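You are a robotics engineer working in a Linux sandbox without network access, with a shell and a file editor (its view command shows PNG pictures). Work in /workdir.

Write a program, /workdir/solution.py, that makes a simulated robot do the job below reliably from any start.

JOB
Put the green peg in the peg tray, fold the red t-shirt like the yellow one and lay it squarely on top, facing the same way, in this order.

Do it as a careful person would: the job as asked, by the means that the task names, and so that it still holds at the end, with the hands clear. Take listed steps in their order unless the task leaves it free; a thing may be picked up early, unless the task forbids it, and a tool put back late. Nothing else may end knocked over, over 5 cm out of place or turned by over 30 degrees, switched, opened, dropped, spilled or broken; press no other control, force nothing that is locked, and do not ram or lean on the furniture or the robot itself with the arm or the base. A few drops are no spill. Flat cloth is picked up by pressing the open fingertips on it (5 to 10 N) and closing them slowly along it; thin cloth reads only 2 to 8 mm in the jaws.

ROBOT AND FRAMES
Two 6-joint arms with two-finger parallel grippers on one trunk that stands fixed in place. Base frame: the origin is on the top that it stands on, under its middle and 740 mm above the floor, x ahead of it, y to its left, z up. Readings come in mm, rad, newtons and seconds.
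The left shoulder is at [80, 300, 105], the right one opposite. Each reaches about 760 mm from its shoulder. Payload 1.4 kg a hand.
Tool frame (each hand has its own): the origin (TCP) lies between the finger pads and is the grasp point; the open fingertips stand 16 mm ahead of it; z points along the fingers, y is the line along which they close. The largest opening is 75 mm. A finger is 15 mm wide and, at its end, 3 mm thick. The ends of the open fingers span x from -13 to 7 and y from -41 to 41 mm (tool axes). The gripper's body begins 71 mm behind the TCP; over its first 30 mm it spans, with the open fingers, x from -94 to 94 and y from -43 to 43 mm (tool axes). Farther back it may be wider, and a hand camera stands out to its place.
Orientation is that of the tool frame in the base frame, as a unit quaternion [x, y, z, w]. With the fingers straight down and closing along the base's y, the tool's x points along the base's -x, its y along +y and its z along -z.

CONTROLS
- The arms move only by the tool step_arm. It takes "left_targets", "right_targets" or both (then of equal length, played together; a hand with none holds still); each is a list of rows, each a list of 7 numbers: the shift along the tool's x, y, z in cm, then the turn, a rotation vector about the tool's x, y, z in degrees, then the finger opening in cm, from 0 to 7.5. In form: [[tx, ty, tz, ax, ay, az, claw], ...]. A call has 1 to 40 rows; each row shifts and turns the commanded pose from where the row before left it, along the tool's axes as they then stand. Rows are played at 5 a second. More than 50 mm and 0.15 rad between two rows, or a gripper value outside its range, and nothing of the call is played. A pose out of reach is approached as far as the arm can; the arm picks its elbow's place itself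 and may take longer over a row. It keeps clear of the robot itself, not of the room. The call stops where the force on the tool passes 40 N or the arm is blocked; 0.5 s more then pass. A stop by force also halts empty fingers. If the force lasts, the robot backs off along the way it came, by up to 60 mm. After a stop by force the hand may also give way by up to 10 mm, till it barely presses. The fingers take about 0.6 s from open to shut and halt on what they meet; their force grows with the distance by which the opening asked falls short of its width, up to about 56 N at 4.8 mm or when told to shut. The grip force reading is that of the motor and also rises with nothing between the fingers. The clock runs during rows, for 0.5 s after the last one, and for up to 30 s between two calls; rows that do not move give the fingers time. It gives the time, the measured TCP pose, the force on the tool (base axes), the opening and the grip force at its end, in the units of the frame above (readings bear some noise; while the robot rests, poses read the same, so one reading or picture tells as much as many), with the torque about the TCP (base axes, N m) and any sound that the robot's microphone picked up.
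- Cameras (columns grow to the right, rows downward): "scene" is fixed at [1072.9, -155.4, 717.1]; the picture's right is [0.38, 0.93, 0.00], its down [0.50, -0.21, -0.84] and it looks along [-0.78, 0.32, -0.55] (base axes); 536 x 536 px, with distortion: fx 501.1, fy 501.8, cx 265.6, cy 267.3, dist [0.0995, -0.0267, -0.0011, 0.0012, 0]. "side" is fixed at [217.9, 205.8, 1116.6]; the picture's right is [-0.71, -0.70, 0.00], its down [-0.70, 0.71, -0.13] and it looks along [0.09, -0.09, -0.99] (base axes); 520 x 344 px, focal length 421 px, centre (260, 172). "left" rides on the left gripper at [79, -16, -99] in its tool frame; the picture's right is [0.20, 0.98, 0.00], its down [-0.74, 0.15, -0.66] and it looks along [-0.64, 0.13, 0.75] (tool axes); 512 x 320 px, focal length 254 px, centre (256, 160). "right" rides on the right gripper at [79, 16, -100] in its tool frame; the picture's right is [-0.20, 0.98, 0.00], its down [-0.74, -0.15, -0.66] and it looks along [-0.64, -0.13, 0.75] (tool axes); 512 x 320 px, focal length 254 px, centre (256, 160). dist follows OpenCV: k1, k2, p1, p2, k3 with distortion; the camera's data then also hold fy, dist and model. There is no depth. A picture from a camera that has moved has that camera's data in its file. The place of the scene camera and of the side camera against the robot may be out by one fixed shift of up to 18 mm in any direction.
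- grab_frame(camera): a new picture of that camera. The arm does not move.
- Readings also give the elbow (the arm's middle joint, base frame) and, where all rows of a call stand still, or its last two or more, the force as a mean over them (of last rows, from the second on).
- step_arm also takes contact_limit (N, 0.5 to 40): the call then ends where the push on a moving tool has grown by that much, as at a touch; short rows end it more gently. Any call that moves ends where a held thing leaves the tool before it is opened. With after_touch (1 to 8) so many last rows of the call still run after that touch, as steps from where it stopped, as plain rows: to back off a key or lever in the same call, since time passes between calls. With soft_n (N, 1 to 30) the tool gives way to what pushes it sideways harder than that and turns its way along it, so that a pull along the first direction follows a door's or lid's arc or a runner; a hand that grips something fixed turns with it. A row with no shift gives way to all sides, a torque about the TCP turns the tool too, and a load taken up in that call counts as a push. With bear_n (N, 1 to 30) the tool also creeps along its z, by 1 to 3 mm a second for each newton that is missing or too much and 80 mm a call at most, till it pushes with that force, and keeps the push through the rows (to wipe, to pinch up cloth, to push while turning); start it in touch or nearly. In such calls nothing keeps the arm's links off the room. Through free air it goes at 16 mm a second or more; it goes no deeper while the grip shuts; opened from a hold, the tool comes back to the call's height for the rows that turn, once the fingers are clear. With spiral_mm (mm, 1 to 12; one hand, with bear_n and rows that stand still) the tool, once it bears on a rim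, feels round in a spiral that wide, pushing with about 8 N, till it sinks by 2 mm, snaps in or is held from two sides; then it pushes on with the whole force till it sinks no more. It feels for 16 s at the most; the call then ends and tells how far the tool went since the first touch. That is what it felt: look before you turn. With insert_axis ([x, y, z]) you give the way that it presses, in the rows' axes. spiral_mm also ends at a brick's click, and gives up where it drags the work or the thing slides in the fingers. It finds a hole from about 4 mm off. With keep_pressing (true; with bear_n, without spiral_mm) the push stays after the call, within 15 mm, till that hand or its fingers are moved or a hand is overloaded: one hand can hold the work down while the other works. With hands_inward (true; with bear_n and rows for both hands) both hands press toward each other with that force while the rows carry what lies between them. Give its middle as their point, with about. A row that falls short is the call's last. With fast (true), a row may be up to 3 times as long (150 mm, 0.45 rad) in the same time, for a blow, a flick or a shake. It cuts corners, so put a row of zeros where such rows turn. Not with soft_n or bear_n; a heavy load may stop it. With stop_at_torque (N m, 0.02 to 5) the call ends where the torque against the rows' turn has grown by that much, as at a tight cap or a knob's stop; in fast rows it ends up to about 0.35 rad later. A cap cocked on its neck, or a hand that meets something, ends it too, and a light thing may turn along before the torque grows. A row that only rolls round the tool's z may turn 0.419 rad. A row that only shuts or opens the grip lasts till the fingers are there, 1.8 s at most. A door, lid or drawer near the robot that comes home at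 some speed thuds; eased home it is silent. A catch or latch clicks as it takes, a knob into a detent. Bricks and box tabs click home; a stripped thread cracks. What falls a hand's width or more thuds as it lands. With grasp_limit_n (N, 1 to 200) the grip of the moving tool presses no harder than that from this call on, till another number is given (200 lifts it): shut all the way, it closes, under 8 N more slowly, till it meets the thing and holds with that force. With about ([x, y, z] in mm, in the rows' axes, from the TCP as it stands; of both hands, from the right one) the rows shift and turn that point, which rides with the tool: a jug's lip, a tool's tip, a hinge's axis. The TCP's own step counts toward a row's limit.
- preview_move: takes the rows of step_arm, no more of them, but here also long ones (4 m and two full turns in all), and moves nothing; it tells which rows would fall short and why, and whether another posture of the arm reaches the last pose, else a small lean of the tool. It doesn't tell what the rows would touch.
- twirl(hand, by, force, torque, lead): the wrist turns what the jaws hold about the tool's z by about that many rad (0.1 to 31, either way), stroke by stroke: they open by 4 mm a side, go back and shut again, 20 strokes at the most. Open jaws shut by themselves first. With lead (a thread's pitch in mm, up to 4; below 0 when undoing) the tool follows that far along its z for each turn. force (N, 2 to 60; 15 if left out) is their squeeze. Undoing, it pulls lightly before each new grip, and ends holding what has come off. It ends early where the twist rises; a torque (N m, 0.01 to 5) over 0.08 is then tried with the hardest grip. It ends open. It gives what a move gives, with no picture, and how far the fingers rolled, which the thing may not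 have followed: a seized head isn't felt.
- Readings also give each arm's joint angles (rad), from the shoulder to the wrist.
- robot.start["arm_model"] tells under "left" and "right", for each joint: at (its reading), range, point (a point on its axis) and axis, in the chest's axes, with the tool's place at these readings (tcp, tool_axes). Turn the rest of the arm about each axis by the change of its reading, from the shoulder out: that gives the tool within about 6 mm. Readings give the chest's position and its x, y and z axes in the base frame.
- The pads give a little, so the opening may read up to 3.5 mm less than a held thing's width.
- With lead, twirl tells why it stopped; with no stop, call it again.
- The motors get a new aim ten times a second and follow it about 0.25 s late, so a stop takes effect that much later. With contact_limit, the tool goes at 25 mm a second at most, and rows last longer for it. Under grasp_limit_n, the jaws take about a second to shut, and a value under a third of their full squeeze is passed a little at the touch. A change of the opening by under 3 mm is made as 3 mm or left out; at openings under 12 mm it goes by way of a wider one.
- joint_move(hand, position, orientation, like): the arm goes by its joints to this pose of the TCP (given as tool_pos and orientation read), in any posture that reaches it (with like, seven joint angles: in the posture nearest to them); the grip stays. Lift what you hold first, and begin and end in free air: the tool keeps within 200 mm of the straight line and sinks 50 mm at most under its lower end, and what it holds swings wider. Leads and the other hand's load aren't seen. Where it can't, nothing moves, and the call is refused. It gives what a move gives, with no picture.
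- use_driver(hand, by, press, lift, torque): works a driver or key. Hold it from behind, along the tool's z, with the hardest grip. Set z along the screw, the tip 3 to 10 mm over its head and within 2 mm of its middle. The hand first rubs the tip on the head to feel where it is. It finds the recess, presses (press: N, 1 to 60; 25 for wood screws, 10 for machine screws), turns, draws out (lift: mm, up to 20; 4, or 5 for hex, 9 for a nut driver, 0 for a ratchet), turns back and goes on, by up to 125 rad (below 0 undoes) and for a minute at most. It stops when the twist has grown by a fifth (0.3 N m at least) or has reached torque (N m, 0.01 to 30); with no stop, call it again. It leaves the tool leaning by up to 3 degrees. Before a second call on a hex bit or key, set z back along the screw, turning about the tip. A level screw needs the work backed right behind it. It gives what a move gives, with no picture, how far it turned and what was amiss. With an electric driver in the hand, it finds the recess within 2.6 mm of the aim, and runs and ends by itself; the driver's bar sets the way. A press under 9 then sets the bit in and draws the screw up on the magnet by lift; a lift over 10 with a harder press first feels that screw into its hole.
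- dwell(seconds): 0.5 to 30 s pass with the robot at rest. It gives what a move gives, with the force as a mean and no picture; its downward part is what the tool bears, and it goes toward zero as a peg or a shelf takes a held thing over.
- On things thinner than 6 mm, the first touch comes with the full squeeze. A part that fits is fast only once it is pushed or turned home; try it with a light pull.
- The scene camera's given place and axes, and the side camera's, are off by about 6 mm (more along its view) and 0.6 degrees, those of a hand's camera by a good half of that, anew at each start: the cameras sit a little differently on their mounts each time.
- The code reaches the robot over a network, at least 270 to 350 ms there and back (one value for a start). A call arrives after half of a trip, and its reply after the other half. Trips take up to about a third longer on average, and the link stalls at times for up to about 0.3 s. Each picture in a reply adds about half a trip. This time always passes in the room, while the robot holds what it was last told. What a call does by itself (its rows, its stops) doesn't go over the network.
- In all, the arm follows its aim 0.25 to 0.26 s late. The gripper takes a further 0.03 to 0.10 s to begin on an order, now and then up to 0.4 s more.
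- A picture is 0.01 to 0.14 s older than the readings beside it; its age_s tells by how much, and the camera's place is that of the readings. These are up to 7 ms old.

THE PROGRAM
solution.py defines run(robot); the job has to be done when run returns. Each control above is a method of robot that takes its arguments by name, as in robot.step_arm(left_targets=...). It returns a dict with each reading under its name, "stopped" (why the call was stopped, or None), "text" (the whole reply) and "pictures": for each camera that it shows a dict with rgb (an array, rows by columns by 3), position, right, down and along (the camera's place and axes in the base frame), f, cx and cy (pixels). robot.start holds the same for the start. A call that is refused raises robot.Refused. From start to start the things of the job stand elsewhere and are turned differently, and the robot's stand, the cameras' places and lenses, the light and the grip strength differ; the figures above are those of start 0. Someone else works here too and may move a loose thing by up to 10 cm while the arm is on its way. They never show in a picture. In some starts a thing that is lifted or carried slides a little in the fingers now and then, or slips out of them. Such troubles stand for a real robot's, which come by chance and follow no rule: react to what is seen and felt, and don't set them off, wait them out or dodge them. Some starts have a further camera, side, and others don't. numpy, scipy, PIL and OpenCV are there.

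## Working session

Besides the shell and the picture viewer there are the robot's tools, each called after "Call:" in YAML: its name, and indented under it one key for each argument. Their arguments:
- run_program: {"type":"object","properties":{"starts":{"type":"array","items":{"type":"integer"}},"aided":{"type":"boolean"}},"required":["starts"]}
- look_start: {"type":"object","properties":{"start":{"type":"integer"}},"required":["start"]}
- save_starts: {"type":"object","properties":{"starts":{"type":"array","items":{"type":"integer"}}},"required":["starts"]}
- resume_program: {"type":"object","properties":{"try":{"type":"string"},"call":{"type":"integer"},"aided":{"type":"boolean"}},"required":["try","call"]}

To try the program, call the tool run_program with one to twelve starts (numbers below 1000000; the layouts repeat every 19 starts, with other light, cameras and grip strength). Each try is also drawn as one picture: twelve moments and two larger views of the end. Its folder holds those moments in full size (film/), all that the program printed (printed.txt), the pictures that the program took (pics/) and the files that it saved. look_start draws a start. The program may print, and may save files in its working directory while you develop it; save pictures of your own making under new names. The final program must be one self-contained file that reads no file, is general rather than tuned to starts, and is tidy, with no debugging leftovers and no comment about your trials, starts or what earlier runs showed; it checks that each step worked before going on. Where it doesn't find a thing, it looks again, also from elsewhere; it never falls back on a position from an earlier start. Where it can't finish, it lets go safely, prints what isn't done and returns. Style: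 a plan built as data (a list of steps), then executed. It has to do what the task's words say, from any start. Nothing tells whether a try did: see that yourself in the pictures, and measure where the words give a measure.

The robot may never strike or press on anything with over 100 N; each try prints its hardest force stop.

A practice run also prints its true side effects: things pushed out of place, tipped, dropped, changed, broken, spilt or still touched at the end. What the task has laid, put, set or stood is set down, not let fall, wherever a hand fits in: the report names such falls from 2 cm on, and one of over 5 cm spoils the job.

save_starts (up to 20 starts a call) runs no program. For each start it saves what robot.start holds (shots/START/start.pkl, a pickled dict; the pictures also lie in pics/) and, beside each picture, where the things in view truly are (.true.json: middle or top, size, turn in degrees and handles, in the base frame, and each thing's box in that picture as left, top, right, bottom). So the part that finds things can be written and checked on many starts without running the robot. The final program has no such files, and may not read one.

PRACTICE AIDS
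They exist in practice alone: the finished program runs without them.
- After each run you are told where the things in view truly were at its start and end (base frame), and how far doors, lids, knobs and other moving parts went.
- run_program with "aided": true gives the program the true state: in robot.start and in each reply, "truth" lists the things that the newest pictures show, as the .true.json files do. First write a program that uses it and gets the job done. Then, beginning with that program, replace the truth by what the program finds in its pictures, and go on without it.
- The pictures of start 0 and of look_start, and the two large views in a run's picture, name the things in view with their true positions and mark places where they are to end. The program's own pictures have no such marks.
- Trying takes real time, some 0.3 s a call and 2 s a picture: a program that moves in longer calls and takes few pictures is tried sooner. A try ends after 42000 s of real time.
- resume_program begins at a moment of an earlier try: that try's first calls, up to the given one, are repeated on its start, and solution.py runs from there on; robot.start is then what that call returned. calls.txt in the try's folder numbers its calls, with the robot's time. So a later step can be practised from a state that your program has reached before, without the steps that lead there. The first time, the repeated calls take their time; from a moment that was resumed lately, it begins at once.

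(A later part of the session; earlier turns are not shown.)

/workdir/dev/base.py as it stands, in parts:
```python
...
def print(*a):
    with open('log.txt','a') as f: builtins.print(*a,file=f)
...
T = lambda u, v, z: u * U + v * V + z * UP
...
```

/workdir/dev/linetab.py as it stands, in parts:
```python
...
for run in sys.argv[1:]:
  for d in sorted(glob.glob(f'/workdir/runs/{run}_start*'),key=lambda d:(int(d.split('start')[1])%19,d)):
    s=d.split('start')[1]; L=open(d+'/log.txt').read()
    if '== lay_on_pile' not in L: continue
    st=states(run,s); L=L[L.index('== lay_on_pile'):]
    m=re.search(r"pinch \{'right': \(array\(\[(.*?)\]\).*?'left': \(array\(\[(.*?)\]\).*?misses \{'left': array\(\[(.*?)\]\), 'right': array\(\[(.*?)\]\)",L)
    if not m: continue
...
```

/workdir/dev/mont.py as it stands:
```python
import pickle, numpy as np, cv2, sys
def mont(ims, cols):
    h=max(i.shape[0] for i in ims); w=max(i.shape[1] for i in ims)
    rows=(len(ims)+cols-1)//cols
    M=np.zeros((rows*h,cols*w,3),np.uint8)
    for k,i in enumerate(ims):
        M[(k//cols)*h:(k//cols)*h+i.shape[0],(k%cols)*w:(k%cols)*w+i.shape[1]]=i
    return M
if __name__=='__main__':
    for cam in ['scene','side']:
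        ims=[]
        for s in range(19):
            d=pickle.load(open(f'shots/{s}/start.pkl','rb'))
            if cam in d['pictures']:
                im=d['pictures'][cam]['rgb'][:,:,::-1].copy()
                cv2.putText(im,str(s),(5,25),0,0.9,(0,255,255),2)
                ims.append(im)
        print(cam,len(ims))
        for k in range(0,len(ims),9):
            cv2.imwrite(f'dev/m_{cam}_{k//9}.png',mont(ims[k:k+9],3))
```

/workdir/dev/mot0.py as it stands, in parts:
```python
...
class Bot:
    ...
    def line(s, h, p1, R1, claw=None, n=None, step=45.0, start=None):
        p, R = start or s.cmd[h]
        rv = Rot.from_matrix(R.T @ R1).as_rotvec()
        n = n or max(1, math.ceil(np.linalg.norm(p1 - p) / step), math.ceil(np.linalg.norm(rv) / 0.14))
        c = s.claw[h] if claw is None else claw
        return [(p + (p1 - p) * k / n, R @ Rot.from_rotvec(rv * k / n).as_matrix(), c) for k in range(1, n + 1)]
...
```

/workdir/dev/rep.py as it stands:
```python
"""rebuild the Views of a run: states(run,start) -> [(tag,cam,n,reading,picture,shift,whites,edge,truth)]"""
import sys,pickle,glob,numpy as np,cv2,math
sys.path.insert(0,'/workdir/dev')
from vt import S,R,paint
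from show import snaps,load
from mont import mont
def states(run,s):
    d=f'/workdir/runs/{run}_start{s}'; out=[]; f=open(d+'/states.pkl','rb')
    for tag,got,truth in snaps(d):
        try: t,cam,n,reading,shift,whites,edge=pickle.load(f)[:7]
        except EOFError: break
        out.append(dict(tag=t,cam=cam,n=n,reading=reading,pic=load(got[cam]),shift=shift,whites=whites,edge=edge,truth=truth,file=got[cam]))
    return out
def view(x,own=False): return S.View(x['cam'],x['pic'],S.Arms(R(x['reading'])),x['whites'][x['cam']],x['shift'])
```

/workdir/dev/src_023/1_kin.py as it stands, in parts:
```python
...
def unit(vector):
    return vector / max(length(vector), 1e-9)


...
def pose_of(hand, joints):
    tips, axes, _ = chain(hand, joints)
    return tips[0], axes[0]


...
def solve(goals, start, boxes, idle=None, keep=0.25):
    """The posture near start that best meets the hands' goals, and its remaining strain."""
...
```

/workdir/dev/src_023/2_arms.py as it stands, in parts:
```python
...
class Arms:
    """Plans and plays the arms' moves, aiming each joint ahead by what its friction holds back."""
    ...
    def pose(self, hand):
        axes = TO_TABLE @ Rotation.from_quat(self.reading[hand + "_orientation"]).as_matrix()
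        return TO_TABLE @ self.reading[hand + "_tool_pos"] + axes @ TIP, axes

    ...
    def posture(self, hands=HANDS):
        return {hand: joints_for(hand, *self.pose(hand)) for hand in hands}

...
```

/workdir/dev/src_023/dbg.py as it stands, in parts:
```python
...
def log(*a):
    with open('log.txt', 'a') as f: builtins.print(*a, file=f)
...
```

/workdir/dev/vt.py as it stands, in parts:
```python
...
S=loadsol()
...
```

View /workdir/dev/o.png

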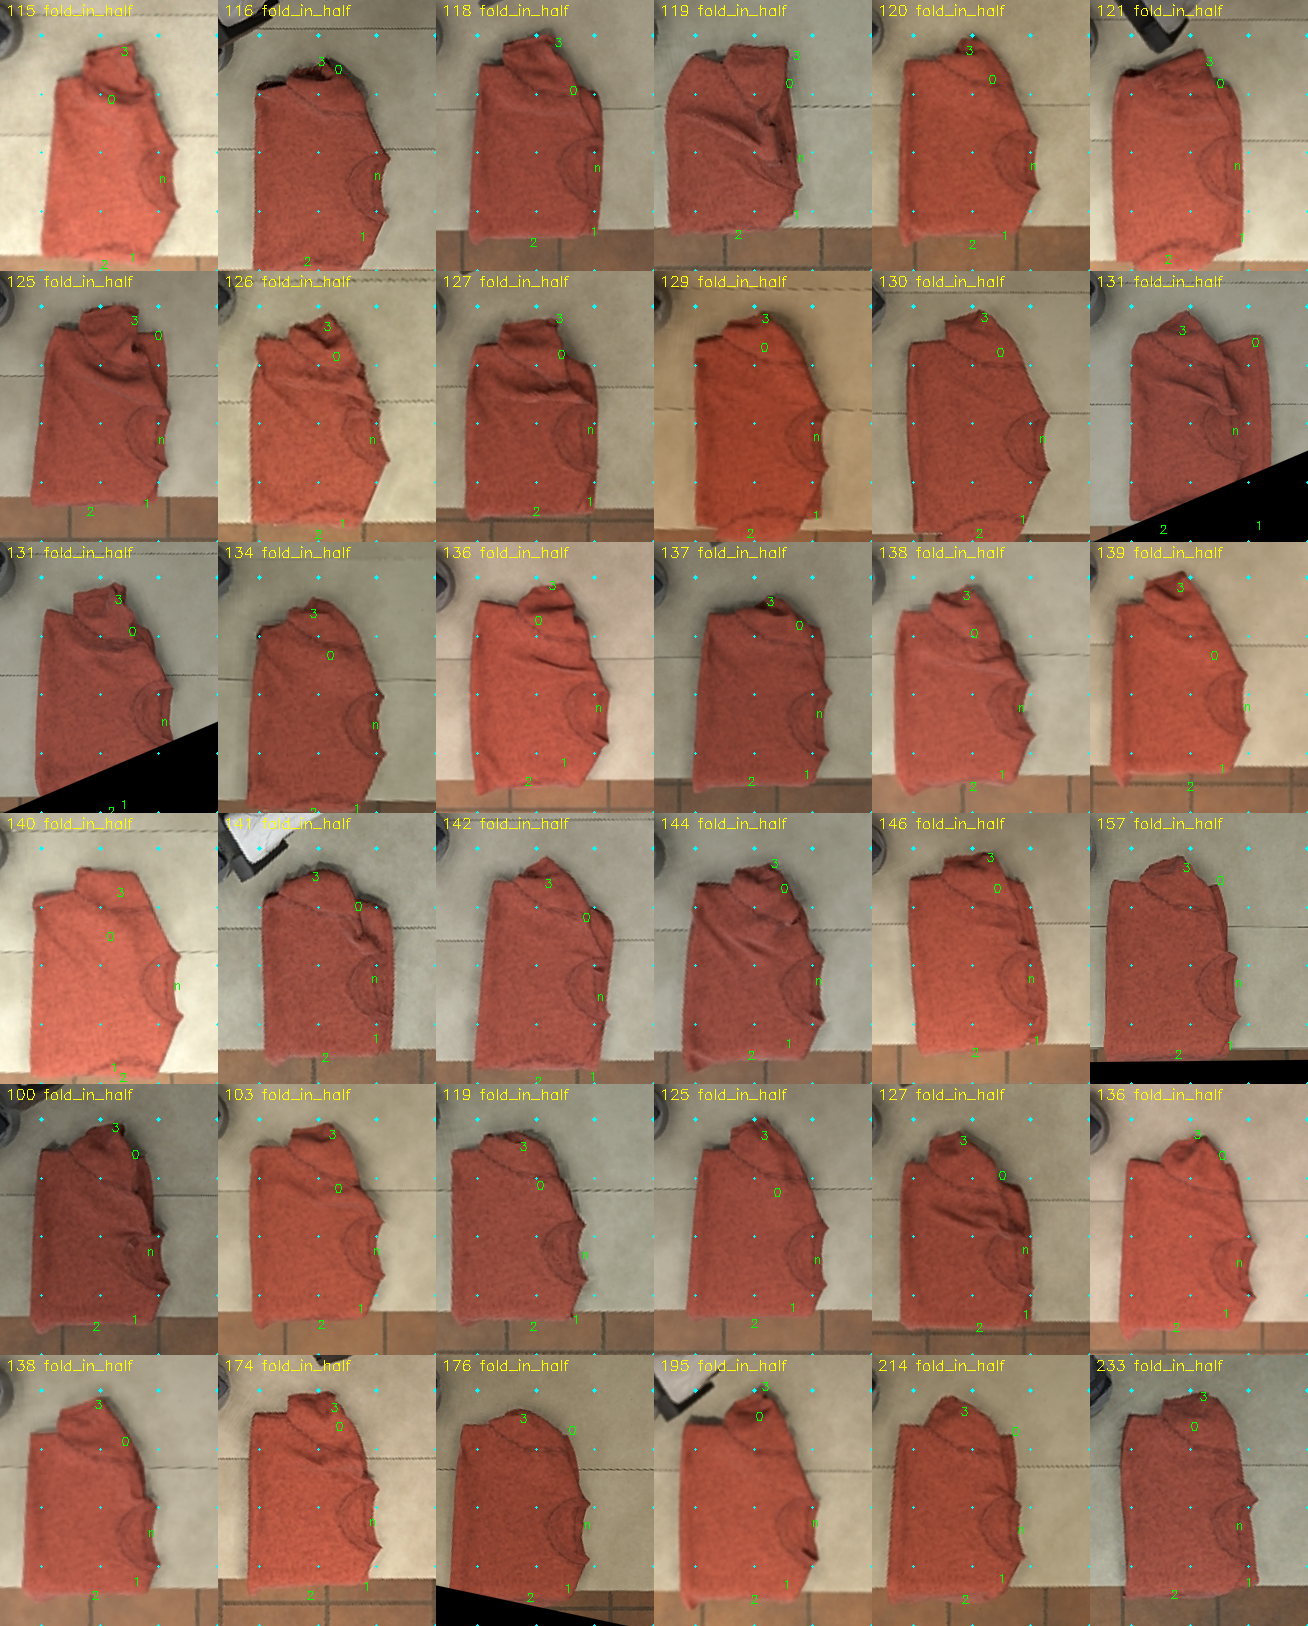

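```bash
cd /workdir; cat dev/vt.py | head -20; cat dev/fake2.py; awk '/== fold_in_half/{f=1} /== fetch_pile/{f=0} f' runs/024_start136/log.txt | cut -c1-200; grep -rn "out of reach\|keeps clear\|itself" runs/018_*/log.txt | cut -c1-420 | head
```

```text
"""check detection on saved starts"""
import sys,pickle,glob,json,importlib.util,numpy as np,cv2,math,time
sys.path.insert(0,'/workdir/dev')
from col import truth,STARTS
from mont import mont
def loadsol():
    spec=importlib.util.spec_from_file_location('sol','/workdir/solution.py'); S=importlib.util.module_from_spec(spec); spec.loader.exec_module(S); return S
S=loadsol()
class R:
    def __init__(s,d): s.start=d
COL={'red':(0,0,255),'brown':(0,80,140),'yellow':(0,255,255),'green':(0,255,0),'blue':(255,0,0)}
def paint(v,z=10):
    px=v.pixels(S.GRID+z*S.UP); im=cv2.remap(v.picture['rgb'][:,:,::-1].copy(),px,None,cv2.INTER_LINEAR)
    known=v.sample(z)[1]; im[known==0]//=3
    for c in COL:
        m=np.uint8(v.map([c],z)>0); cs=cv2.findContours(m,cv2.RETR_LIST,cv2.CHAIN_APPROX_NONE)[0]; cv2.drawContours(im,[k for k in cs if len(k)>6],-1,COL[c],1)
    return im
if __name__=='__main__':
    cam=sys.argv[1]; ims=[]
    for s in map(int,sys.argv[2:]):
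"""dry run: kinematic stand-in with drawn maps. python3 dev/fake2.py [-v] starts"""
import sys,pickle,json,glob,os,numpy as np,importlib.util,time,math,cv2
from scipy.spatial.transform import Rotation as Rot
sys.path.insert(0,'/workdir/dev')
from col import truth
def loadsol():
    spec=importlib.util.spec_from_file_location('sol','/workdir/solution.py'); S=importlib.util.module_from_spec(spec); spec.loader.exec_module(S); return S
HALF=[(0,15),(60,-5),(148,35),(243,115),(190,198),(148,178),(148,413)]
def shirt(stage,job,f):
    if stage=='heap': return None
    e=job.edge
    def st(pts,o,deg):
        up=S.toward(math.radians(deg)); return [S.at(*o)-t*up+s*S.left_of(up) for s,t in pts]
    other=[(-s,t) for s,t in HALF[::-1]]
    d=f.d; b=f.b; deg=-15 if e>-350 else -8
    hb=S.at(b-15,e+335)+413*S.toward(math.radians(deg))-148*S.left_of(S.toward(math.radians(deg)))
    B=st([(225,140),(190,198),(148,178),(148,413)]+other[:-1],hb[:2]+S.at(0,min(305,-45-e)-312)[:2],deg)
    if stage=='open_heap': return [(65+d,-100),(370+d,-28),(372+d,-80),(345+d,-92),(470+d,-280),(300+d,-420),(150+d,-420),(80+d,-280),(0+d,-280)]
    if stage=='spread': return B
    if stage=='fold_in_half': return st([(0,15),(60,-5),(148,35),(190,20),(200,120),(148,178),(148,214),(-148,214),(-148,178),(-200,120),(-190,20),(-148,35),(-60,-5)],(300,job.middle[1]),0)
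    return f.pile+S.corners_of((180,219))@S.turned(0.05)[:,:2].T
THICK=dict(left=3 if '-thin' in sys.argv else 5,right=3 if '-thin2' in sys.argv else 5)
class Fake:
    class Refused(Exception): pass
    def __init__(s,n):
        s.start=pickle.load(open(f'/workdir/shots/{n}/start.pkl','rb')); s.T=truth(n)
        s.start['truth']=list(s.T.values()); s.r=dict(s.start); s.r['text']=''; s.warn={}
    def say(s,*a):
        key=(S.DBG['tag'],a[0],a[1])
        if key not in s.warn: s.warn[key]=1; S.log('WARN',S.DBG['tag'],*a)
    def step_arm(s,**k):
        r=dict(s.r); P={}
        for h in S.HANDS:
            if h+'_targets' in k:
                p=np.array(r[h+'_tool_pos']);R=Rot.from_quat(r[h+'_orientation']).as_matrix(); rows=k[h+'_targets']; assert 0<len(rows)<=40; P[h]=[]
                for row in rows:
                    m=3 if k.get('fast') else 1
                    assert np.linalg.norm(row[:3])<=5*m and np.radians(np.linalg.norm(row[3:6]))<=0.15*m and 0<=row[6]<=7.5,row
                    p=p+R@np.array(row[:3])*10; R=R@Rot.from_rotvec(np.radians(row[3:6])).as_matrix()
                    A=S.TO_TABLE@R; tip=S.TO_TABLE@p+A@S.TIP; q=S.joints_for(h,tip,A); P[h].append(q); t,_,b=S.chain(h,q); b=b[0]
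                    if min((q-S.LOW).min(),(S.HIGH-q).min())<0.012 or S.length(t[0]-tip)>1: s.say('LIMIT',h,tip,np.degrees(q))
                    c=(np.linalg.norm(np.cross(b,S.POLE),axis=1)-S.RADII).min()
                    if c<52: s.say('POLE',h,tip,round(c))
                    if S.length((tip-S.FOOT[h])[:2])<195 and tip[2]<200: s.say('OWN',h,tip)
                r[h+'_tool_pos']=p.tolist(); r[h+'_orientation']=Rot.from_matrix(R).as_quat().tolist(); r[h+'_opening']=max(16 if S.DBG['tag']=='put_peg' else THICK[h],row[6]*10)
        for h in S.HANDS:
            if h not in P:
                A=S.TO_TABLE@Rot.from_quat(r[h+'_orientation']).as_matrix(); P[h]=[S.joints_for(h,S.TO_TABLE@r[h+'_tool_pos']+A@S.TIP,A)]*len(rows)
        a,b=(S.chain(h,np.array(P[h]))[2] for h in S.HANDS); G=np.linalg.norm(a[:,:,None]-b[:,None],axis=3)-S.RADII[:,None]-S.RADII; c=G.min(); i=np.unravel_index(G.argmin(),G.shape)
        if c<24: s.say('CLOSE',S.DBG['n'],round(c),'row,ballL,ballR',[int(x) for x in i],'of',len(rows),[S.chain(h,P[h][i[0]])[0][0] for h in S.HANDS])
        r['clock']+=0.85+0.2*len(rows); s.r=r; return r
    def grab_frame(s,camera): return s.start
    def dwell(s,seconds): return s.r
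def patch(f):
    def draw(pts):
        m=np.full(S.GRID_SHAPE,-1,np.float32); cv2.fillPoly(m,[S.cell_of(np.array([S.at(*p[:2]) for p in pts]))],1); return m
    def rect(n):
        t=f.T[n]; return S.TO_TABLE@t['centre']+S.corners_of(t['size'][:2])@S.turned(math.radians(t['yaw']-45))[:,:2].T
    f.stage='heap'
    def mp(job,colours,height,views=None):
        c=colours[0]
        if c=='red':
            pts=shirt(f.stage,job,f)
            if pts is None:
                t=f.T['red t-shirt']; oc=np.array(t['own_corners']); A=S.unit((S.TO_TABLE@(oc[3]-oc[2]))*S.FLAT)
                pts=[S.TO_TABLE@t['centre']+a*A+b*S.left_of(A) for a,b in [(-154,35),(-90,-60),(-20,-110),(50,-50),(117,0),(112,30),(0,90),(-100,75)]]
        elif c=='yellow' and hasattr(f,'pile'): pts=f.pile+S.corners_of((176,216))@S.turned(0.05)[:,:2].T
        elif c=='green' and hasattr(f,'peg'): pts=f.peg
        else: pts=rect({'green':'green peg','brown':'peg tray','yellow':'folded yellow t-shirt'}[c])
        return np.where(S.GRID[...,1]<job.edge,np.float32(-1),draw(pts))
    S.Bench.map=mp
    def drawn(job,r,goal,*a): f.pile=goal*S.FLAT
    def pushed(job,r): f.pile=job.home.centre*S.FLAT
    def released(job,r,*a):
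        f.stage=S.DBG['tag']
        if f.stage=='open_heap': f.d=np.clip(job.room()-280,200,230)-215; f.b=np.clip(job.room()-420,100,130)
    def pegged(job,r): f.peg=job.tray.centre+S.corners_of((100,16))@S.turned(job.tray.angle)[:,:2].T
    S.wrap(S.Job,'draw_pile',drawn); S.wrap(S.Job,'push_pile',pushed); S.wrap(S.Bench,'release',released); S.wrap(S.Job,'take_peg',pegged)
    S.Bench.blindness=lambda job,c: c=='scene'
    vm=S.View.map
    S.View.map=lambda v,c,h: draw(f.pile[:2]+S.corners_of((186,226))) if c==['yellow','blue'] else vm(v,c,h)
    S.View.collar=lambda v,near,up,reach:(near,0.5)
    S.View.front_edge=lambda v: -332. if (S.TO_TABLE@f.T['folded yellow t-shirt']['centre'])[1]>-190 else -382.
if __name__=='__main__':
    os.makedirs('/tmp/fk',exist_ok=True); os.chdir('/tmp/fk')
    for n in [int(a) for a in sys.argv[1:] if a.isdigit()]:
        for x in glob.glob('*'): os.remove(x)
        S=loadsol(); t=time.time(); f=Fake(n); patch(f); S.run(f); print('start',n,'cpu',round(time.time()-t,1),'clock',round(f.r['clock'],1))
        print(''.join(l[:200].rstrip()+'\n' for l in open('log.txt') if '-v' in sys.argv or not l.startswith(('     ','   truth','   box','   again','   miss','   pinch','[','==','VAR'))),end='')
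== fold_in_half call 36
   lie 403 -12 [ 455.4 -242.     0. ]
   hinge off/tilt [(0, 0), (21, 30), (15, 29), (8, 24), (0, 30)]
   hinge off/tilt [(0, 1), (20, 30), (14, 26), (7, 25), (0, 30)]
[99.6s real 1530] fold_in_half rows 24  
     left at [284.3 -26.9  47.7] err [4.2 2.3 2.7] jerr [ 0.2 -0.1 -0.4  1.   1.1  0.6] tilt 1 open 42.8 F [0.6 0.2 2.7]
     right at [ 212.6 -277.5   43.1] err [-3.3 -0.2 -1.9] jerr [-0.   0.6 -0.4  0.8 -0.   1.4] tilt 2 open 43.3 F [1.7 0.1 2. ]
   miss left [276.4 -29.5   3. ] -> [ 2.  -3.9  0. ]
   miss right [ 225.1 -273.     3. ] -> [-5.9 -9.8  0. ]
   pinch {'left': (array([276.4, -29.5,   3. ]), -12), 'right': (array([ 225.1, -273. ,    3. ]), 168)} misses {'left': array([ 2. , -3.9,  0. ]), 'right': array([-5.9, -9.8,  0. ])}
[102.0s real 1538] fold_in_half rows 2  
     left at [277.3 -35.5  33.3] err [-1.1 -2.1  0.3] jerr [ 0.1  0.1 -0.2 -0.2 -0.5 -0. ] tilt 1 open 42.8 F [1.9 0.8 2.7]
     right at [ 222.2 -282.6   36.1] err [3.  0.2 3.1] jerr [ 0.2 -0.3 -0.3 -0.3 -0.4  0.4] tilt 2 open 43.3 F [-0.6  0.9  1.8]
[103.3s real 1541] fold_in_half rows 2  
     left at [280.8 -33.3  22.1] err [ 2.4  0.1 -0.9] jerr [-0.2 -0.2  0.4 -0.5  1.  -0.3] tilt 1 open 42.8 F [1.  1.  2.4]
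     right at [ 221.3 -281.7   24.8] err [2.1 1.2 1.8] jerr [ 0.  -0.2 -0.2 -0.2  0.3 -0.1] tilt 2 open 43.3 F [-0.2  0.6  2.3]
[105.8s real 1591] fold_in_half rows 8  
     left at [276.8 -32.7   2.7] err [-0.5 -0.4  9.7] jerr [ 0.1 -1.3 -1.2  2.3 -0.3  0. ] tilt 1 open 4.3 F [ 0.8 -0.2 12.4]
     right at [ 216.4 -282.3    1.9] err [ 3.8 -2.5 16.2] jerr [-0.1 -1.7 -1.2  1.4 -0.6  0.8] tilt 2 open 3.8 F [-3.  -1.   9.6]
   pinched [4.3, 3.8] deeper [0, 0]
   hinge off/tilt [(0, 1), (0, 1), (12, 18), (20, 30), (18, 29)]
   truth [[333, -78, 55], [343, -359, 66], [346, -421, 132], [392, -35, 129]] neck [368, -232, 57] open 0.16 top 269.0
   HANG [(array([365.8, -93. , 247.5]), 4.1), (array([ 352.8, -368.2,  251.8]), 3.6)]
[108.9s real 1720] fold_in_half rows 11  
     left at [365.8 -93.  247.5] err [ 0.8  2.9 -4.5] jerr [0.2 0.1 0.8 0.2 0.1 0.2] tilt 29 open 4.1 F [-1.3  0.7 -5.8]
     right at [ 352.8 -368.2  251.8] err [-4.2  4.5 -0.2] jerr [-0.   0.2 -1.1  1.9  1.2  1. ] tilt 37 open 3.6 F [-3.8 -1.1 -1.4]
   hinge off/tilt [(14, 27), (11, 26), (7, 25), (4, 28), (0, 31), (3, 19)]
   truth [[255, -62, 2], [260, -335, -42], [155, -378, -100], [211, -26, 16]] neck [284, -243, 6] open 0.44 top 39.0
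   HANG [(array([106.9, -99.4,  19.7]), 4.1), (array([  96.9, -368.5,   21.1]), 3.6)]
[113.6s real 1866] fold_in_half rows 13  
     left at [106.9 -99.4  19.7] err [ 1.9 -3.6 -0.3] jerr [ 0.5 -0.1  0.1 -0.6  0.3 -0.4] tilt 19 open 4.1 F [ 1.2 -6.1  0.2]
     right at [  96.9 -368.5   21.1] err [-0.1  4.1  1.1] jerr [-0.1 -0.5 -0.1  0.9  1.2 -0.5] tilt 31 open 3.6 F [2.4 3.2 0.5]
   hinge off/tilt [(4, 15)]
   hinge off/tilt [(5, 13)]
   hinge off/tilt [(5, 16), (6, 13)]
[117.0s real 1934] fold_in_half rows 7  
     left at [ 79.  -90.3 122.7] err [7.7 5.6 2.7] jerr [-0.1 -1.1  1.1  1.   1.   0.1] tilt 14 open 30.4 F [ 0.6 -0.4  0.9]
     right at [  67.9 -375.5  129.9] err [ 4.6 -2.9  9.9] jerr [ 0.  -1.3 -0.1 -1.4 -0.2 -0.4] tilt 33 open 30.1 F [-0.7  1.1 -1.8]
[122.1s real 1970] fold_in_half rows 21  
     left at [476.1 305.9 237.5] err [-1.4 -0.5  4.5] jerr [ 0.2 -0.3 -0.7  0.5 -0.2 -0.3] tilt 46 open 30.4 F [0.9 0.8 4.1]
     right at [-138.  -537.4  241.5] err [-2.5 -0.4 -4.2] jerr [-0.3  0.6  0.1  0.3 -0.1 -1. ] tilt 44 open 30.1 F [-0.2  1.5 -4.9]
   truth [[255, -62, 2], [262, -331, -43], [177, -354, -125], [212, -25, 14]] neck [284, -243, 5] open 0.45 top 31.0
   done? fold_in_half True
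   pile [ 772. -164.   39.] 88 true [([764, -169, 31], 86.0), ([764, -170, 10], 84.0)]
   done? fetch_pile False
runs/018_start84/log.txt:109:[109.4s real 1628] spread rows 9  ["right hand out of reach, approached as far as the arm can: row 4 (row 4: the arm would meet the robot's body; short by 4.0 mm and 0.017 rad)"]
runs/018_start84/log.txt:113:   SETBACK act a pose was out of reach
runs/018_start84/log.txt:135:[130.8s real 1889] spread rows 11  ["right hand out of reach, approached as far as the arm can: row 5 (row 5: the arm would meet the robot's body; short by 8.0 mm and 0.017 rad)"]
runs/018_start84/log.txt:139:   SETBACK act a pose was out of reach
runs/018_start84/log.txt:161:[152.2s real 2080] spread rows 11  ["right hand out of reach, approached as far as the arm can: row 4 (row 4: the arm would meet the robot's body; short by 7.0 mm and 0.017 rad)"]
runs/018_start84/log.txt:165:   SETBACK act a pose was out of reach
runs/018_start93/log.txt:123:[123.3s real 1705] spread rows 9  ["right hand out of reach, approached as far as the arm can: row 4 (row 4: the arm would meet the robot's body; short by 13.0 mm and 0.052 rad)"]
runs/018_start93/log.txt:127:   SETBACK act a pose was out of reach
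runs/018_start93/log.txt:149:[142.9s real 1910] spread rows 9  ["right hand out of reach, approached as far as the arm can: row 2 (row 2: the arm would meet the robot's body; short by 8.0 mm and 0.017 rad)"]
runs/018_start93/log.txt:153:   SETBACK act a pose was out of reach
```

```bash
cd /workdir; cat > dev/tilt.py <<'E'
"""true tilt of the left camera at the lay pinch, from the floor's grout lines"""
import sys,re; sys.path.insert(0,'/workdir/dev')
from rep import *
from scipy.optimize import least_squares
from scipy.spatial.transform import Rotation as Rot
def segs(v):
    rgb=v.picture['rgb']; g=cv2.cvtColor(rgb,cv2.COLOR_RGB2GRAY); g=cv2.resize(g,None,fx=2,fy=2,interpolation=cv2.INTER_CUBIC)
    g=cv2.GaussianBlur(g,(0,0),1.5); g=cv2.createCLAHE(4,(6,4)).apply(g)
    L=cv2.createLineSegmentDetector().detect(g)[0][:,0]/2; out=[]
    for x in L:
        a,b=x[:2],x[2:]
        if np.hypot(*(a-b))<22: continue
        ra,rb=[v.axes@np.array([p[0]+.25-v.picture['cx'],p[1]+.25-v.picture['cy'],v.picture['f']]) for p in (a,b)]
        m=((a+b)/2).astype(int)
        if not v.clear[m[1],m[0]]: continue
        out.append((S.unit(np.cross(ra,rb)),np.hypot(*(a-b)),a,b))
    return out
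def fit(v):
    ss=segs(v); N=np.array([s[0] for s in ss]); w=np.array([s[1] for s in ss]); best=None
    def res(p):
        n=N@Rot.from_rotvec(p).as_matrix().T; return np.abs(n[:,:2]).min(1)*w
    g=np.radians(np.arange(-9,9.1,1.5))
    for p in [(a,b,c) for a in g for b in g for c in g]:
        c=(w*np.minimum(1,(res(np.array(p))/w/0.03)**2)).sum()+200*np.dot(p,p)*10
        if best is None or c<best[0]: best=c,p
    r=least_squares(lambda p:np.r_[res(p),3*p],best[1],loss='cauchy',f_scale=0.5); inl=res(r.x)<1
    return np.degrees(r.x),inl.sum(),len(w),[s for s,i in zip(ss,inl) if i]
if __name__=='__main__':
  ims=[]
  for run in sys.argv[1:]:
    for d in sorted(glob.glob(f'/workdir/runs/{run}_start*'),key=lambda d:(int(d.split('start')[1])%19,d)):
        s=d.split('start')[1]; st=states(run,s); L=open(d+'/log.txt').read()
        xs=[x for x in st if x['tag']=='lay_on_pile' and x['cam']=='left']
        if len(xs)<2: continue
        ml=[float(re.search(r"misses \{'left': array\(\[(.*?)\]\)",L[L.index('== '+t):])[1].split(',')[1]) for t in ('fold_in_half','lay_on_pile')]
        v=view(xs[1]); p,n,m,ss=fit(v); im=v.picture['rgb'][:,:,::-1].copy()
        for q in ss: cv2.line(im,tuple(q[2].astype(int).tolist()),tuple(q[3].astype(int).tolist()),(0,255,0),1)
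        ims.append(cv2.resize(im,None,fx=.7,fy=.7))
        print(run,s.rjust(4),'L%-2d'%(int(s)%19),'rot about u,v,z',p.round(1),n,m,'miss half %.0f lay %.0f'%tuple(ml))
  cv2.imwrite('/workdir/dev/o.png',mont(ims,4))
E
python3 dev/tilt.py 024 022
```

```text
024  136 L3  rot about u,v,z [-0.7 -0.5  1.5] 54 75 miss half -4 lay -2
024  174 L3  rot about u,v,z [-1.2  0.1  1. ] 35 55 miss half 4 lay 3
024  100 L5  rot about u,v,z [-4.6 -2.9 -2.7] 41 60 miss half 2 lay 24
024  119 L5  rot about u,v,z [-3.4 -1.8 -3.7] 45 53 miss half 4 lay 16
024  138 L5  rot about u,v,z [-4.2 -3.6 -2.4] 42 60 miss half 8 lay 23
024  176 L5  rot about u,v,z [-3.4 -1.8 -3.8] 46 62 miss half -0 lay 16
024  195 L5  rot about u,v,z [-3.3 -2.2 -3.7] 41 51 miss half 12 lay 25
024  214 L5  rot about u,v,z [-3.8 -2.2 -2.9] 46 60 miss half 2 lay 14
024  233 L5  rot about u,v,z [-3.2 -2.5 -3.6] 37 51 miss half 2 lay 13
024  103 L8  rot about u,v,z [ 2.3 -1.  -0.3] 36 52 miss half -0 lay -1
024  125 L11 rot about u,v,z [ 0.2 -0.2  1.6] 24 38 miss half -4 lay -2
024  127 L13 rot about u,v,z [ 0.2 -0.6 -0.1] 45 74 miss half -5 lay 3
022  134 L1  rot about u,v,z [ 0.4 -1.   0. ] 29 50 miss half -4 lay 1
022  136 L3  rot about u,v,z [-0.5  0.1  1.7] 47 71 miss half -4 lay -6
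022  137 L4  rot about u,v,z [ 3.6 -0.1 -0.9] 44 65 miss half -8 lay -13
022  138 L5  rot about u,v,z [-2.7 -2.1 -3.1] 42 55 miss half 6 lay 24
022  157 L5  rot about u,v,z [-3.8 -2.8 -2.7] 48 84 miss half -6 lay 6
022  139 L6  rot about u,v,z [-0.6  0.4  0.1] 39 53 miss half 2 lay 10
022  140 L7  rot about u,v,z [-2.   4.6 -1. ] 38 69 miss half -4 lay -2
022  141 L8  rot about u,v,z [ 1.9 -1.6 -0.5] 41 62 miss half -2 lay -1
022  142 L9  rot about u,v,z [ 4.7  0.9 -1.7] 40 70 miss half -10 lay -19
022  144 L11 rot about u,v,z [2.5 0.5 0.1] 29 43 miss half -6 lay -0
022  146 L13 rot about u,v,z [ 0.6 -0.2 -1. ] 38 50 miss half -4 lay 4
022  131 L17 rot about u,v,z [ 1.3  0.7 -2. ] 26 50 miss half 2 lay 8
```

View /workdir/dev/o.png

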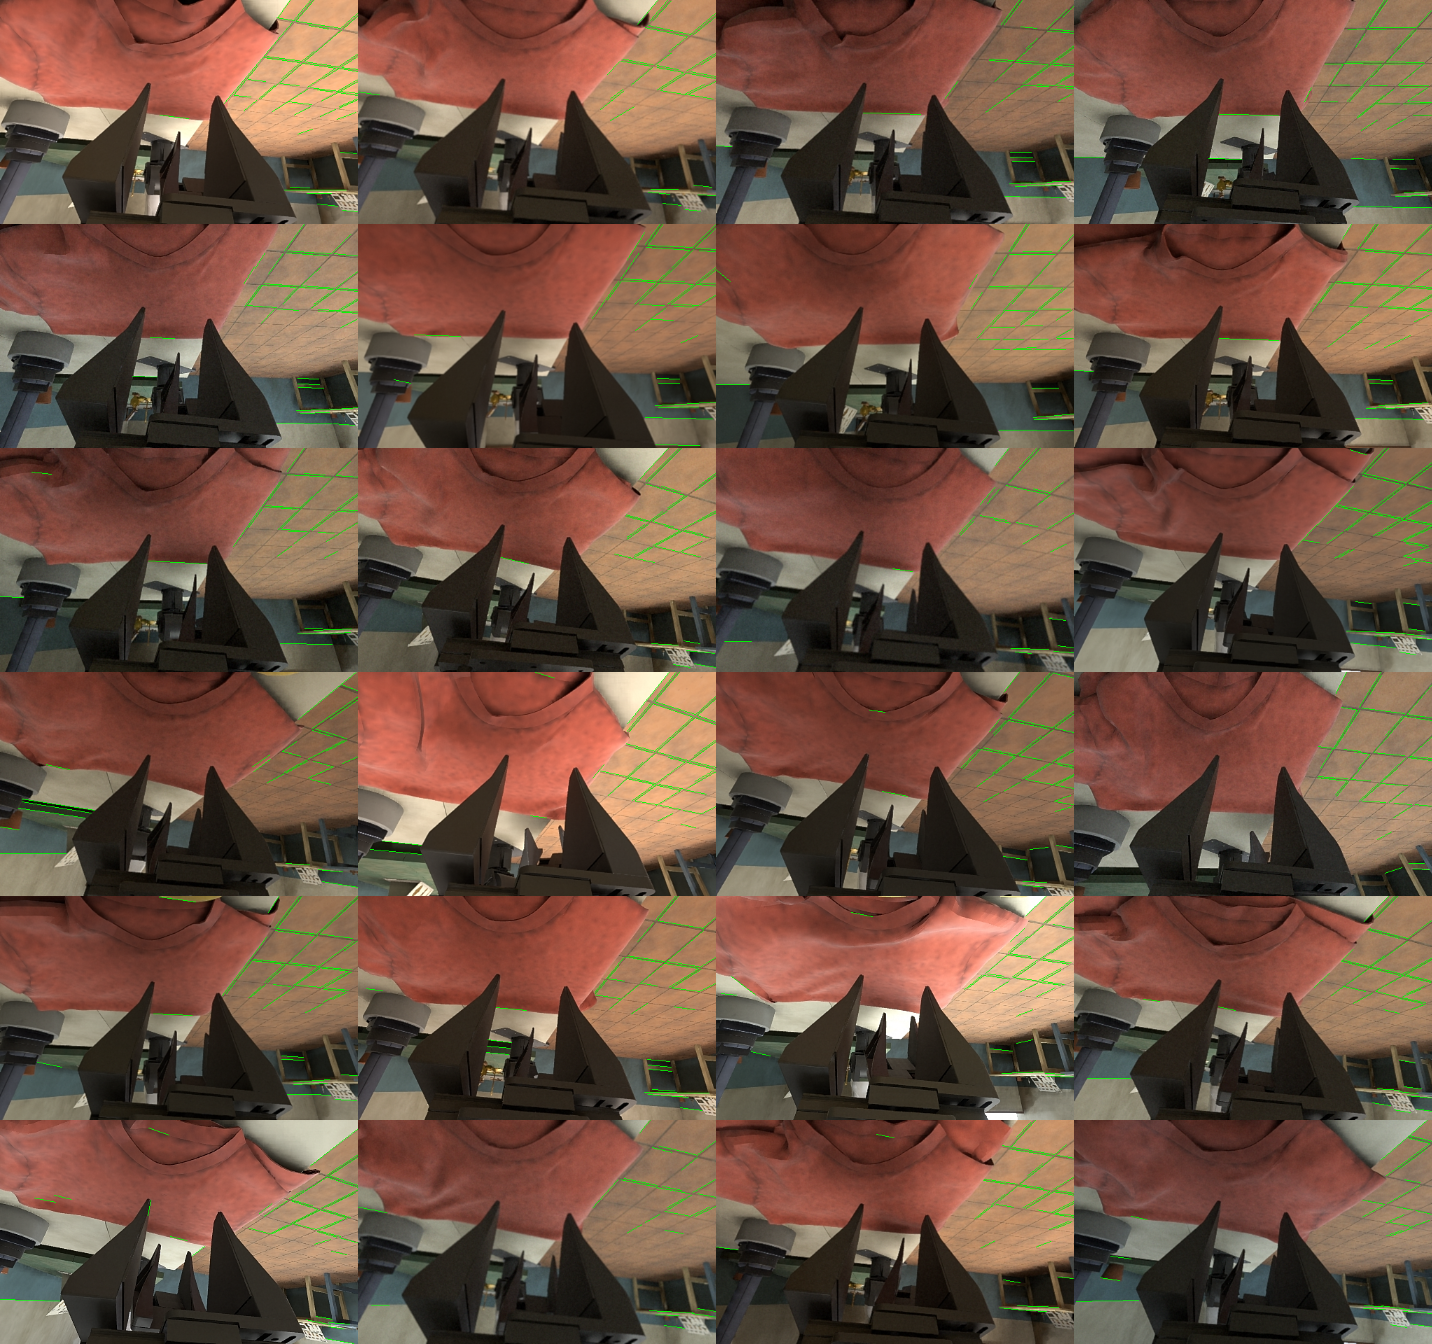

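```bash
cd /workdir; cat > dev/tilt2.py <<'E'
import sys,re; sys.path.insert(0,'/workdir/dev')
from tilt import *
np.set_printoptions(precision=1,suppress=True,linewidth=220,sign=' ')
def jac(h,q):
    A=S.pose_of(h,q)[1]; return np.column_stack([Rot.from_matrix(S.pose_of(h,q+1e-4*np.eye(6)[i])[1]@A.T).as_rotvec()/1e-4 for i in (3,4,5)])
run=sys.argv[1]
for s in sys.argv[2:]:
    st=states(run,s); out=[]
    for x in st:
        if x['cam'] not in S.HANDS: continue
        v=view(x); p,n,m,ss=fit(v); h=x['cam']; a=S.Arms(R(x['reading'])); q=a.posture()[h]
        N=np.array([k[0] for k in ss]); w=np.array([k[1] for k in ss]); ax=np.abs(N[:,:2]).argmin(1) if len(ss) else []
        J=np.array([np.cross(n_,np.eye(3)[i])*w_ for n_,i,w_ in zip(N,ax,w)]).reshape(-1,3); W=jac(h,q)
        sd=np.degrees(np.sqrt(np.diag(np.linalg.inv((J@W).T@(J@W)/0.5**2+np.eye(3)/0.1**2))))
        out.append(f"{s:>4} {h:5} {x['tag'][:9]:9} tip {a.pose(h)[0].round().astype(int)!s:18} wrist {np.degrees(q[3:]).round().astype(int)!s:16} rot {p!s:18} n {n:2d}/{m:2d} offs {np.linalg.solve(W,p)!s:20} sd {sd}")
    print('\n'.join(sorted(out,key=lambda l:l[5])))
E
python3 dev/tilt2.py 024 138 176; python3 dev/tilt2.py 022 142 137
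```

```text
 138 left  put_peg   tip [  53 -195   75]   wrist [ 76  -1 -60]    rot [-1.8 -1.1 -3.3]   n 36/56 offs [-1.1  1.5  3.4]     sd [ 0.3  0.3  0.2]
 138 left  put_peg   tip [  68 -189   28]   wrist [ 67   1 -65]    rot [-2.1 -0.9 -3.4]   n 19/36 offs [-1.6  1.6  3.4]     sd [ 0.5  0.3  0.2]
 138 left  put_peg   tip [ 545    7  105]   wrist [ 78  -1 -53]    rot [-19.8  -3.4  -2.7] n  6/40 offs [-10.9 -16.8   2.8]  sd [ 0.5  1.   0.2]
 138 left  open_heap tip [285 -22  46]      wrist [ 62   1  51]    rot [-1.2 -1.9 -3. ]   n 11/17 offs [-1.3  2.   3. ]     sd [ 3.   0.3  0.2]
 138 left  spread    tip [ 334    6   41]   wrist [ 61   1   8]    rot [-7.3 -2.8 -2.9]   n  8/40 offs [-7.9 -0.2  2.9]     sd [ 0.6  0.5  0.2]
 138 left  fold_in_h tip [268 -23  46]      wrist [62 -1 15]       rot [ 8.1 -1.5 -3.5]   n 13/28 offs [ 8.1  1.8  3.4]     sd [ 0.5  0.5  0.4]
 138 left  lay_on_pi tip [445 -97  35]      wrist [ 44 -11  34]    rot [-3.7 -4.1 -2. ]   n 10/42 offs [-5.   0.5  2.3]     sd [ 0.4  0.4  0.4]
 138 left  lay_on_pi tip [ 244 -251   72]   wrist [ 82 -27 100]    rot [-4.2 -3.6 -2.4]   n 42/60 offs [-3.4  3.4  2.4]     sd [ 0.4  0.3  0.3]
 138 right open_heap tip [ 112 -160   43]   wrist [  59   -1 -102] rot [ 38.1 -13.  -17.6] n  8/27 offs [-28.5  27.5  18.3]  sd [ 1.6  3.9  0.8]
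 138 right spread    tip [ 393 -267   57]   wrist [ 55   6 -16]    rot [ 1.3 -2.3 -2. ]   n 22/48 offs [-2.5  0.3  2.4]     sd [ 0.2  0.3  0.2]
 138 right fold_in_h tip [ 207 -292   40]   wrist [ 67   0 -75]    rot [-0.4 -2.8 -2.2]   n 17/42 offs [-2.8 -0.4  2.2]     sd [ 1.4  0.4  0.3]
 138 right lay_on_pi tip [ 447 -248   35]   wrist [ 32  23 -94]    rot [-1.  -1.  -6.3]   n 15/31 offs [-2.9 -4.5  4.9]     sd [ 0.4  0.3  0.3]
 138 right lay_on_pi tip [  89 -303   43]   wrist [ 32   6 -11]    rot [-0.3 -3.1 -1.7]   n 40/61 offs [-3.3 -0.5  1.8]     sd [ 0.4  0.6  0.2]
 176 left  put_peg   tip [  38 -197   74]   wrist [ 77  -1 -63]    rot [-2.6 -1.5 -3.4]   n 31/54 offs [-1.7  2.3  3.5]     sd [ 0.3  0.2  0.2]
 176 left  put_peg   tip [  76 -183   28]   wrist [ 67   1 -62]    rot [-3.1 -1.1 -3.5]   n 17/38 offs [-2.5  2.1  3.5]     sd [ 0.5  0.3  0.2]
 176 left  put_peg   tip [ 538    2  106]   wrist [ 77  -1 -57]    rot [-7.  -3.6 -3.2]   n  9/58 offs [-6.1 -4.9  3.2]     sd [ 0.4  0.9  0.2]
 176 left  open_heap tip [286 -17  43]      wrist [61 -1 52]       rot [-0.3 -1.7 -3.2]   n  7/14 offs [-0.3  1.7  3.3]     sd [ 5.7  0.2  0.2]
 176 left  spread    tip [339  -1  45]      wrist [61 -1  5]       rot [-3.1 -3.2 -3.2]   n  7/35 offs [-4.1  1.5  3.2]     sd [ 0.8  0.5  0.2]
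 176 left  fold_in_h tip [250 -41  47]      wrist [61 -1 16]       rot [ 7.6 -2.1 -2.5]   n  8/32 offs [ 7.8  1.6  2.5]     sd [ 0.5  0.4  0.3]
 176 left  lay_on_pi tip [ 458 -107   36]   wrist [ 45 -12  39]    rot [-1.4 -4.4 -1.9]   n 11/47 offs [-3.3  2.   2.6]     sd [ 0.4  0.3  0.3]
 176 left  lay_on_pi tip [ 244 -252   71]   wrist [ 82 -27  99]    rot [-3.4 -1.8 -3.8]   n 46/62 offs [-1.7  1.7  4.1]     sd [ 0.3  0.2  0.3]
 176 right open_heap tip [ 111 -163   44]   wrist [  59   -1 -103] rot [ 3.   1.8  0.6]   n  5/17 offs [ 0.2  3.5 -0.5]     sd [ 3.   5.2  1.2]
 176 right spread    tip [ 434 -257   56]   wrist [ 46  13 -20]    rot [ 0.8 -2.1 -2.2]   n 21/41 offs [-2.6 -0.6  2.3]     sd [ 0.2  0.2  0.2]
 176 right fold_in_h tip [ 158 -279   40]   wrist [ 63   4 -71]    rot [  0.9 -21.4  -4.4] n 13/29 offs [-21.7   0.9   4.4]  sd [ 3.5  0.2  0.5]
 176 right lay_on_pi tip [ 451 -255   35]   wrist [ 30  21 -92]    rot [ 0.4  1.5  0.2]   n 12/22 offs [ 1.5  0.4  0.1]     sd [ 2.2  1.2  1.3]
 176 right lay_on_pi tip [  77 -298   42]   wrist [33  5 -9]       rot [ 0.3 -3.9 -1.5]   n 23/36 offs [-3.9  0.2  1.8]     sd [ 0.6  0.6  0.3]
 142 left  put_peg   tip [ 164 -247   72]   wrist [ 79  -1 -50]    rot [ 6.5 -0.5 -1.3]   n 22/39 offs [ 6.5 -0.4  1.3]     sd [ 0.4  0.2  0.1]
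 142 left  put_peg   tip [ 154 -288   24]   wrist [ 79   1 -52]    rot [ 5.8 -0.5 -1.3]   n 30/43 offs [ 5.7 -0.4  1.3]     sd [ 0.4  0.1  0.1]
 142 left  put_peg   tip [644 -42  99]      wrist [ 80   2 -15]    rot [ 7.3 -4.8  5.4]   n 13/34 offs [-0.7  9.4 -4. ]     sd [ 0.4  0.7  0.2]
 142 left  open_heap tip [457 -17  38]      wrist [ 59   1  90]    rot [ 0.6  3.6 -0.9]   n  8/15 offs [ 2.7 -2.5  0.9]     sd [ 0.8  0.7  0.1]
 142 left  spread    tip [376 -57  43]      wrist [ 61   1   3]    rot [ -3.5 -17.3  -2.2] n  9/24 offs [-11.   13.8   2.1]  sd [ 0.8  0.7  0.1]
 142 left  fold_in_h tip [324 -67  45]      wrist [ 61   0  24]    rot [-22.5   0.8   1. ] n 11/27 offs [-21.9  -5.5  -0.9]  sd [ 0.9  0.5  0.3]
 142 left  lay_on_pi tip [ 474 -128   41]   wrist [45 -9 25]       rot [-30.3   1.7   0.9] n 10/41 offs [-23.8 -18.9  -6.7]  sd [ 1.   0.7  0.8]
 142 left  lay_on_pi tip [ 266 -286   66]   wrist [ 82 -26  92]    rot [ 4.7  0.9 -1.7]   n 40/70 offs [ 5.5 -0.4  1.9]     sd [ 0.5  0.2  0.4]
 142 right open_heap tip [ 278 -157   48]   wrist [ 80   1  58]    rot [-1.9  1.7 -1.8]   n 16/27 offs [ 2.  -1.8  1.7]     sd [ 0.3  0.3  0.2]
 142 right spread    tip [ 468 -253   49]   wrist [ 35  16 -19]    rot [ 0.8  2.7 -1.9]   n 11/24 offs [ 2.3 -0.8  1.8]     sd [ 0.2  0.3  0.3]
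 142 right fold_in_h tip [ 275 -316   46]   wrist [ 78   0 -81]    rot [ -1.3 -13.1  -3.6] n 14/31 offs [-13.1  -0.7   3.7]  sd [ 1.3  0.3  0.3]
 142 right lay_on_pi tip [ 488 -273   45]   wrist [  19   28 -100] rot [ 0.4 -1.2 -4.5]   n 13/31 offs [-3.1 -2.8  4. ]     sd [ 0.7  0.5  0.6]
 142 right lay_on_pi tip [ 129 -301   43]   wrist [28  3 -4]       rot [-0.9 -1.8  1.8]   n 27/43 offs [-1.8  0.4 -1.9]     sd [ 0.4  0.6  0.3]
 137 left  put_peg   tip [ 116 -215   68]   wrist [ 74  -1 -68]    rot [ 3.4 -1.8 -0.9]   n 17/30 offs [ 3.8  0.9  0.9]     sd [ 1.1  0.3  0.1]
 137 left  put_peg   tip [ 110 -216   26]   wrist [ 67   0 -70]    rot [ 3.3 -1.8 -1. ]   n 21/30 offs [ 3.7  0.9  1. ]     sd [ 0.9  0.3  0.1]
 137 left  put_peg   tip [ 579   41  103]   wrist [ 80   0 -24]    rot [ 1.6  1.5 -4.9]   n 15/34 offs [ 1.9  1.   4.9]     sd [ 0.4  0.7  0.3]
 137 left  open_heap tip [369 -98  42]      wrist [ 60   1  79]    rot [ 4.   1.2 -0.6]   n 13/15 offs [ 4.2 -0.2  0.6]     sd [ 1.4  0.4  0.2]
 137 left  spread    tip [359 -31  43]      wrist [ 60   2   5]    rot [-3.5  1.7 -0.7]   n 10/26 offs [-2.4 -3.1  0.7]     sd [ 0.6  0.4  0.2]
 137 left  fold_in_h tip [313 -39  46]      wrist [ 61   1  25]    rot [ 2.6  2.2 -2.7]   n 11/32 offs [ 2.9 -1.7  2.7]     sd [ 1.2  0.6  0.4]
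 137 left  lay_on_pi tip [ 482 -101   42]   wrist [ 46 -11  40]    rot [ 2.1  2.2 -0.6]   n  9/41 offs [ 3.1 -0.4  0.6]     sd [ 0.6  0.3  0.4]
 137 left  lay_on_pi tip [ 261 -264   71]   wrist [ 82 -22  97]    rot [ 3.6 -0.1 -0.9]   n 44/65 offs [ 4.   0.5  1. ]     sd [ 0.5  0.3  0.4]
 137 right open_heap tip [ 167 -201   43]   wrist [61 -1 68]       rot [-4.9 -4.9  5.9]   n 25/39 offs [-4.7 -5.  -6.1]     sd [ 0.4  0.6  0.5]
 137 right spread    tip [ 434 -246   51]   wrist [ 45  11 -17]    rot [ 1.4 -0.1  0.5]   n 20/41 offs [-0.1  1.4  0.5]     sd [ 0.1  0.2  0.2]
 137 right fold_in_h tip [ 242 -285   42]   wrist [ 72   1 -75]    rot [ 2.3 -1.5 -1.2]   n 22/43 offs [-1.5  2.3  1.2]     sd [ 1.6  0.3  0.2]
 137 right lay_on_pi tip [ 476 -251   39]   wrist [ 24  23 -93]    rot [ 1.2 -0.   1. ]   n 16/34 offs [-0.   1.6  0.1]     sd [ 0.4  0.3  0.3]
 137 right lay_on_pi tip [ 117 -296   42]   wrist [29  4 -7]       rot [ 2.1 -1.4  0.4]   n 45/69 offs [-1.1  2.3  0.8]     sd [ 0.3  0.4  0.2]
```

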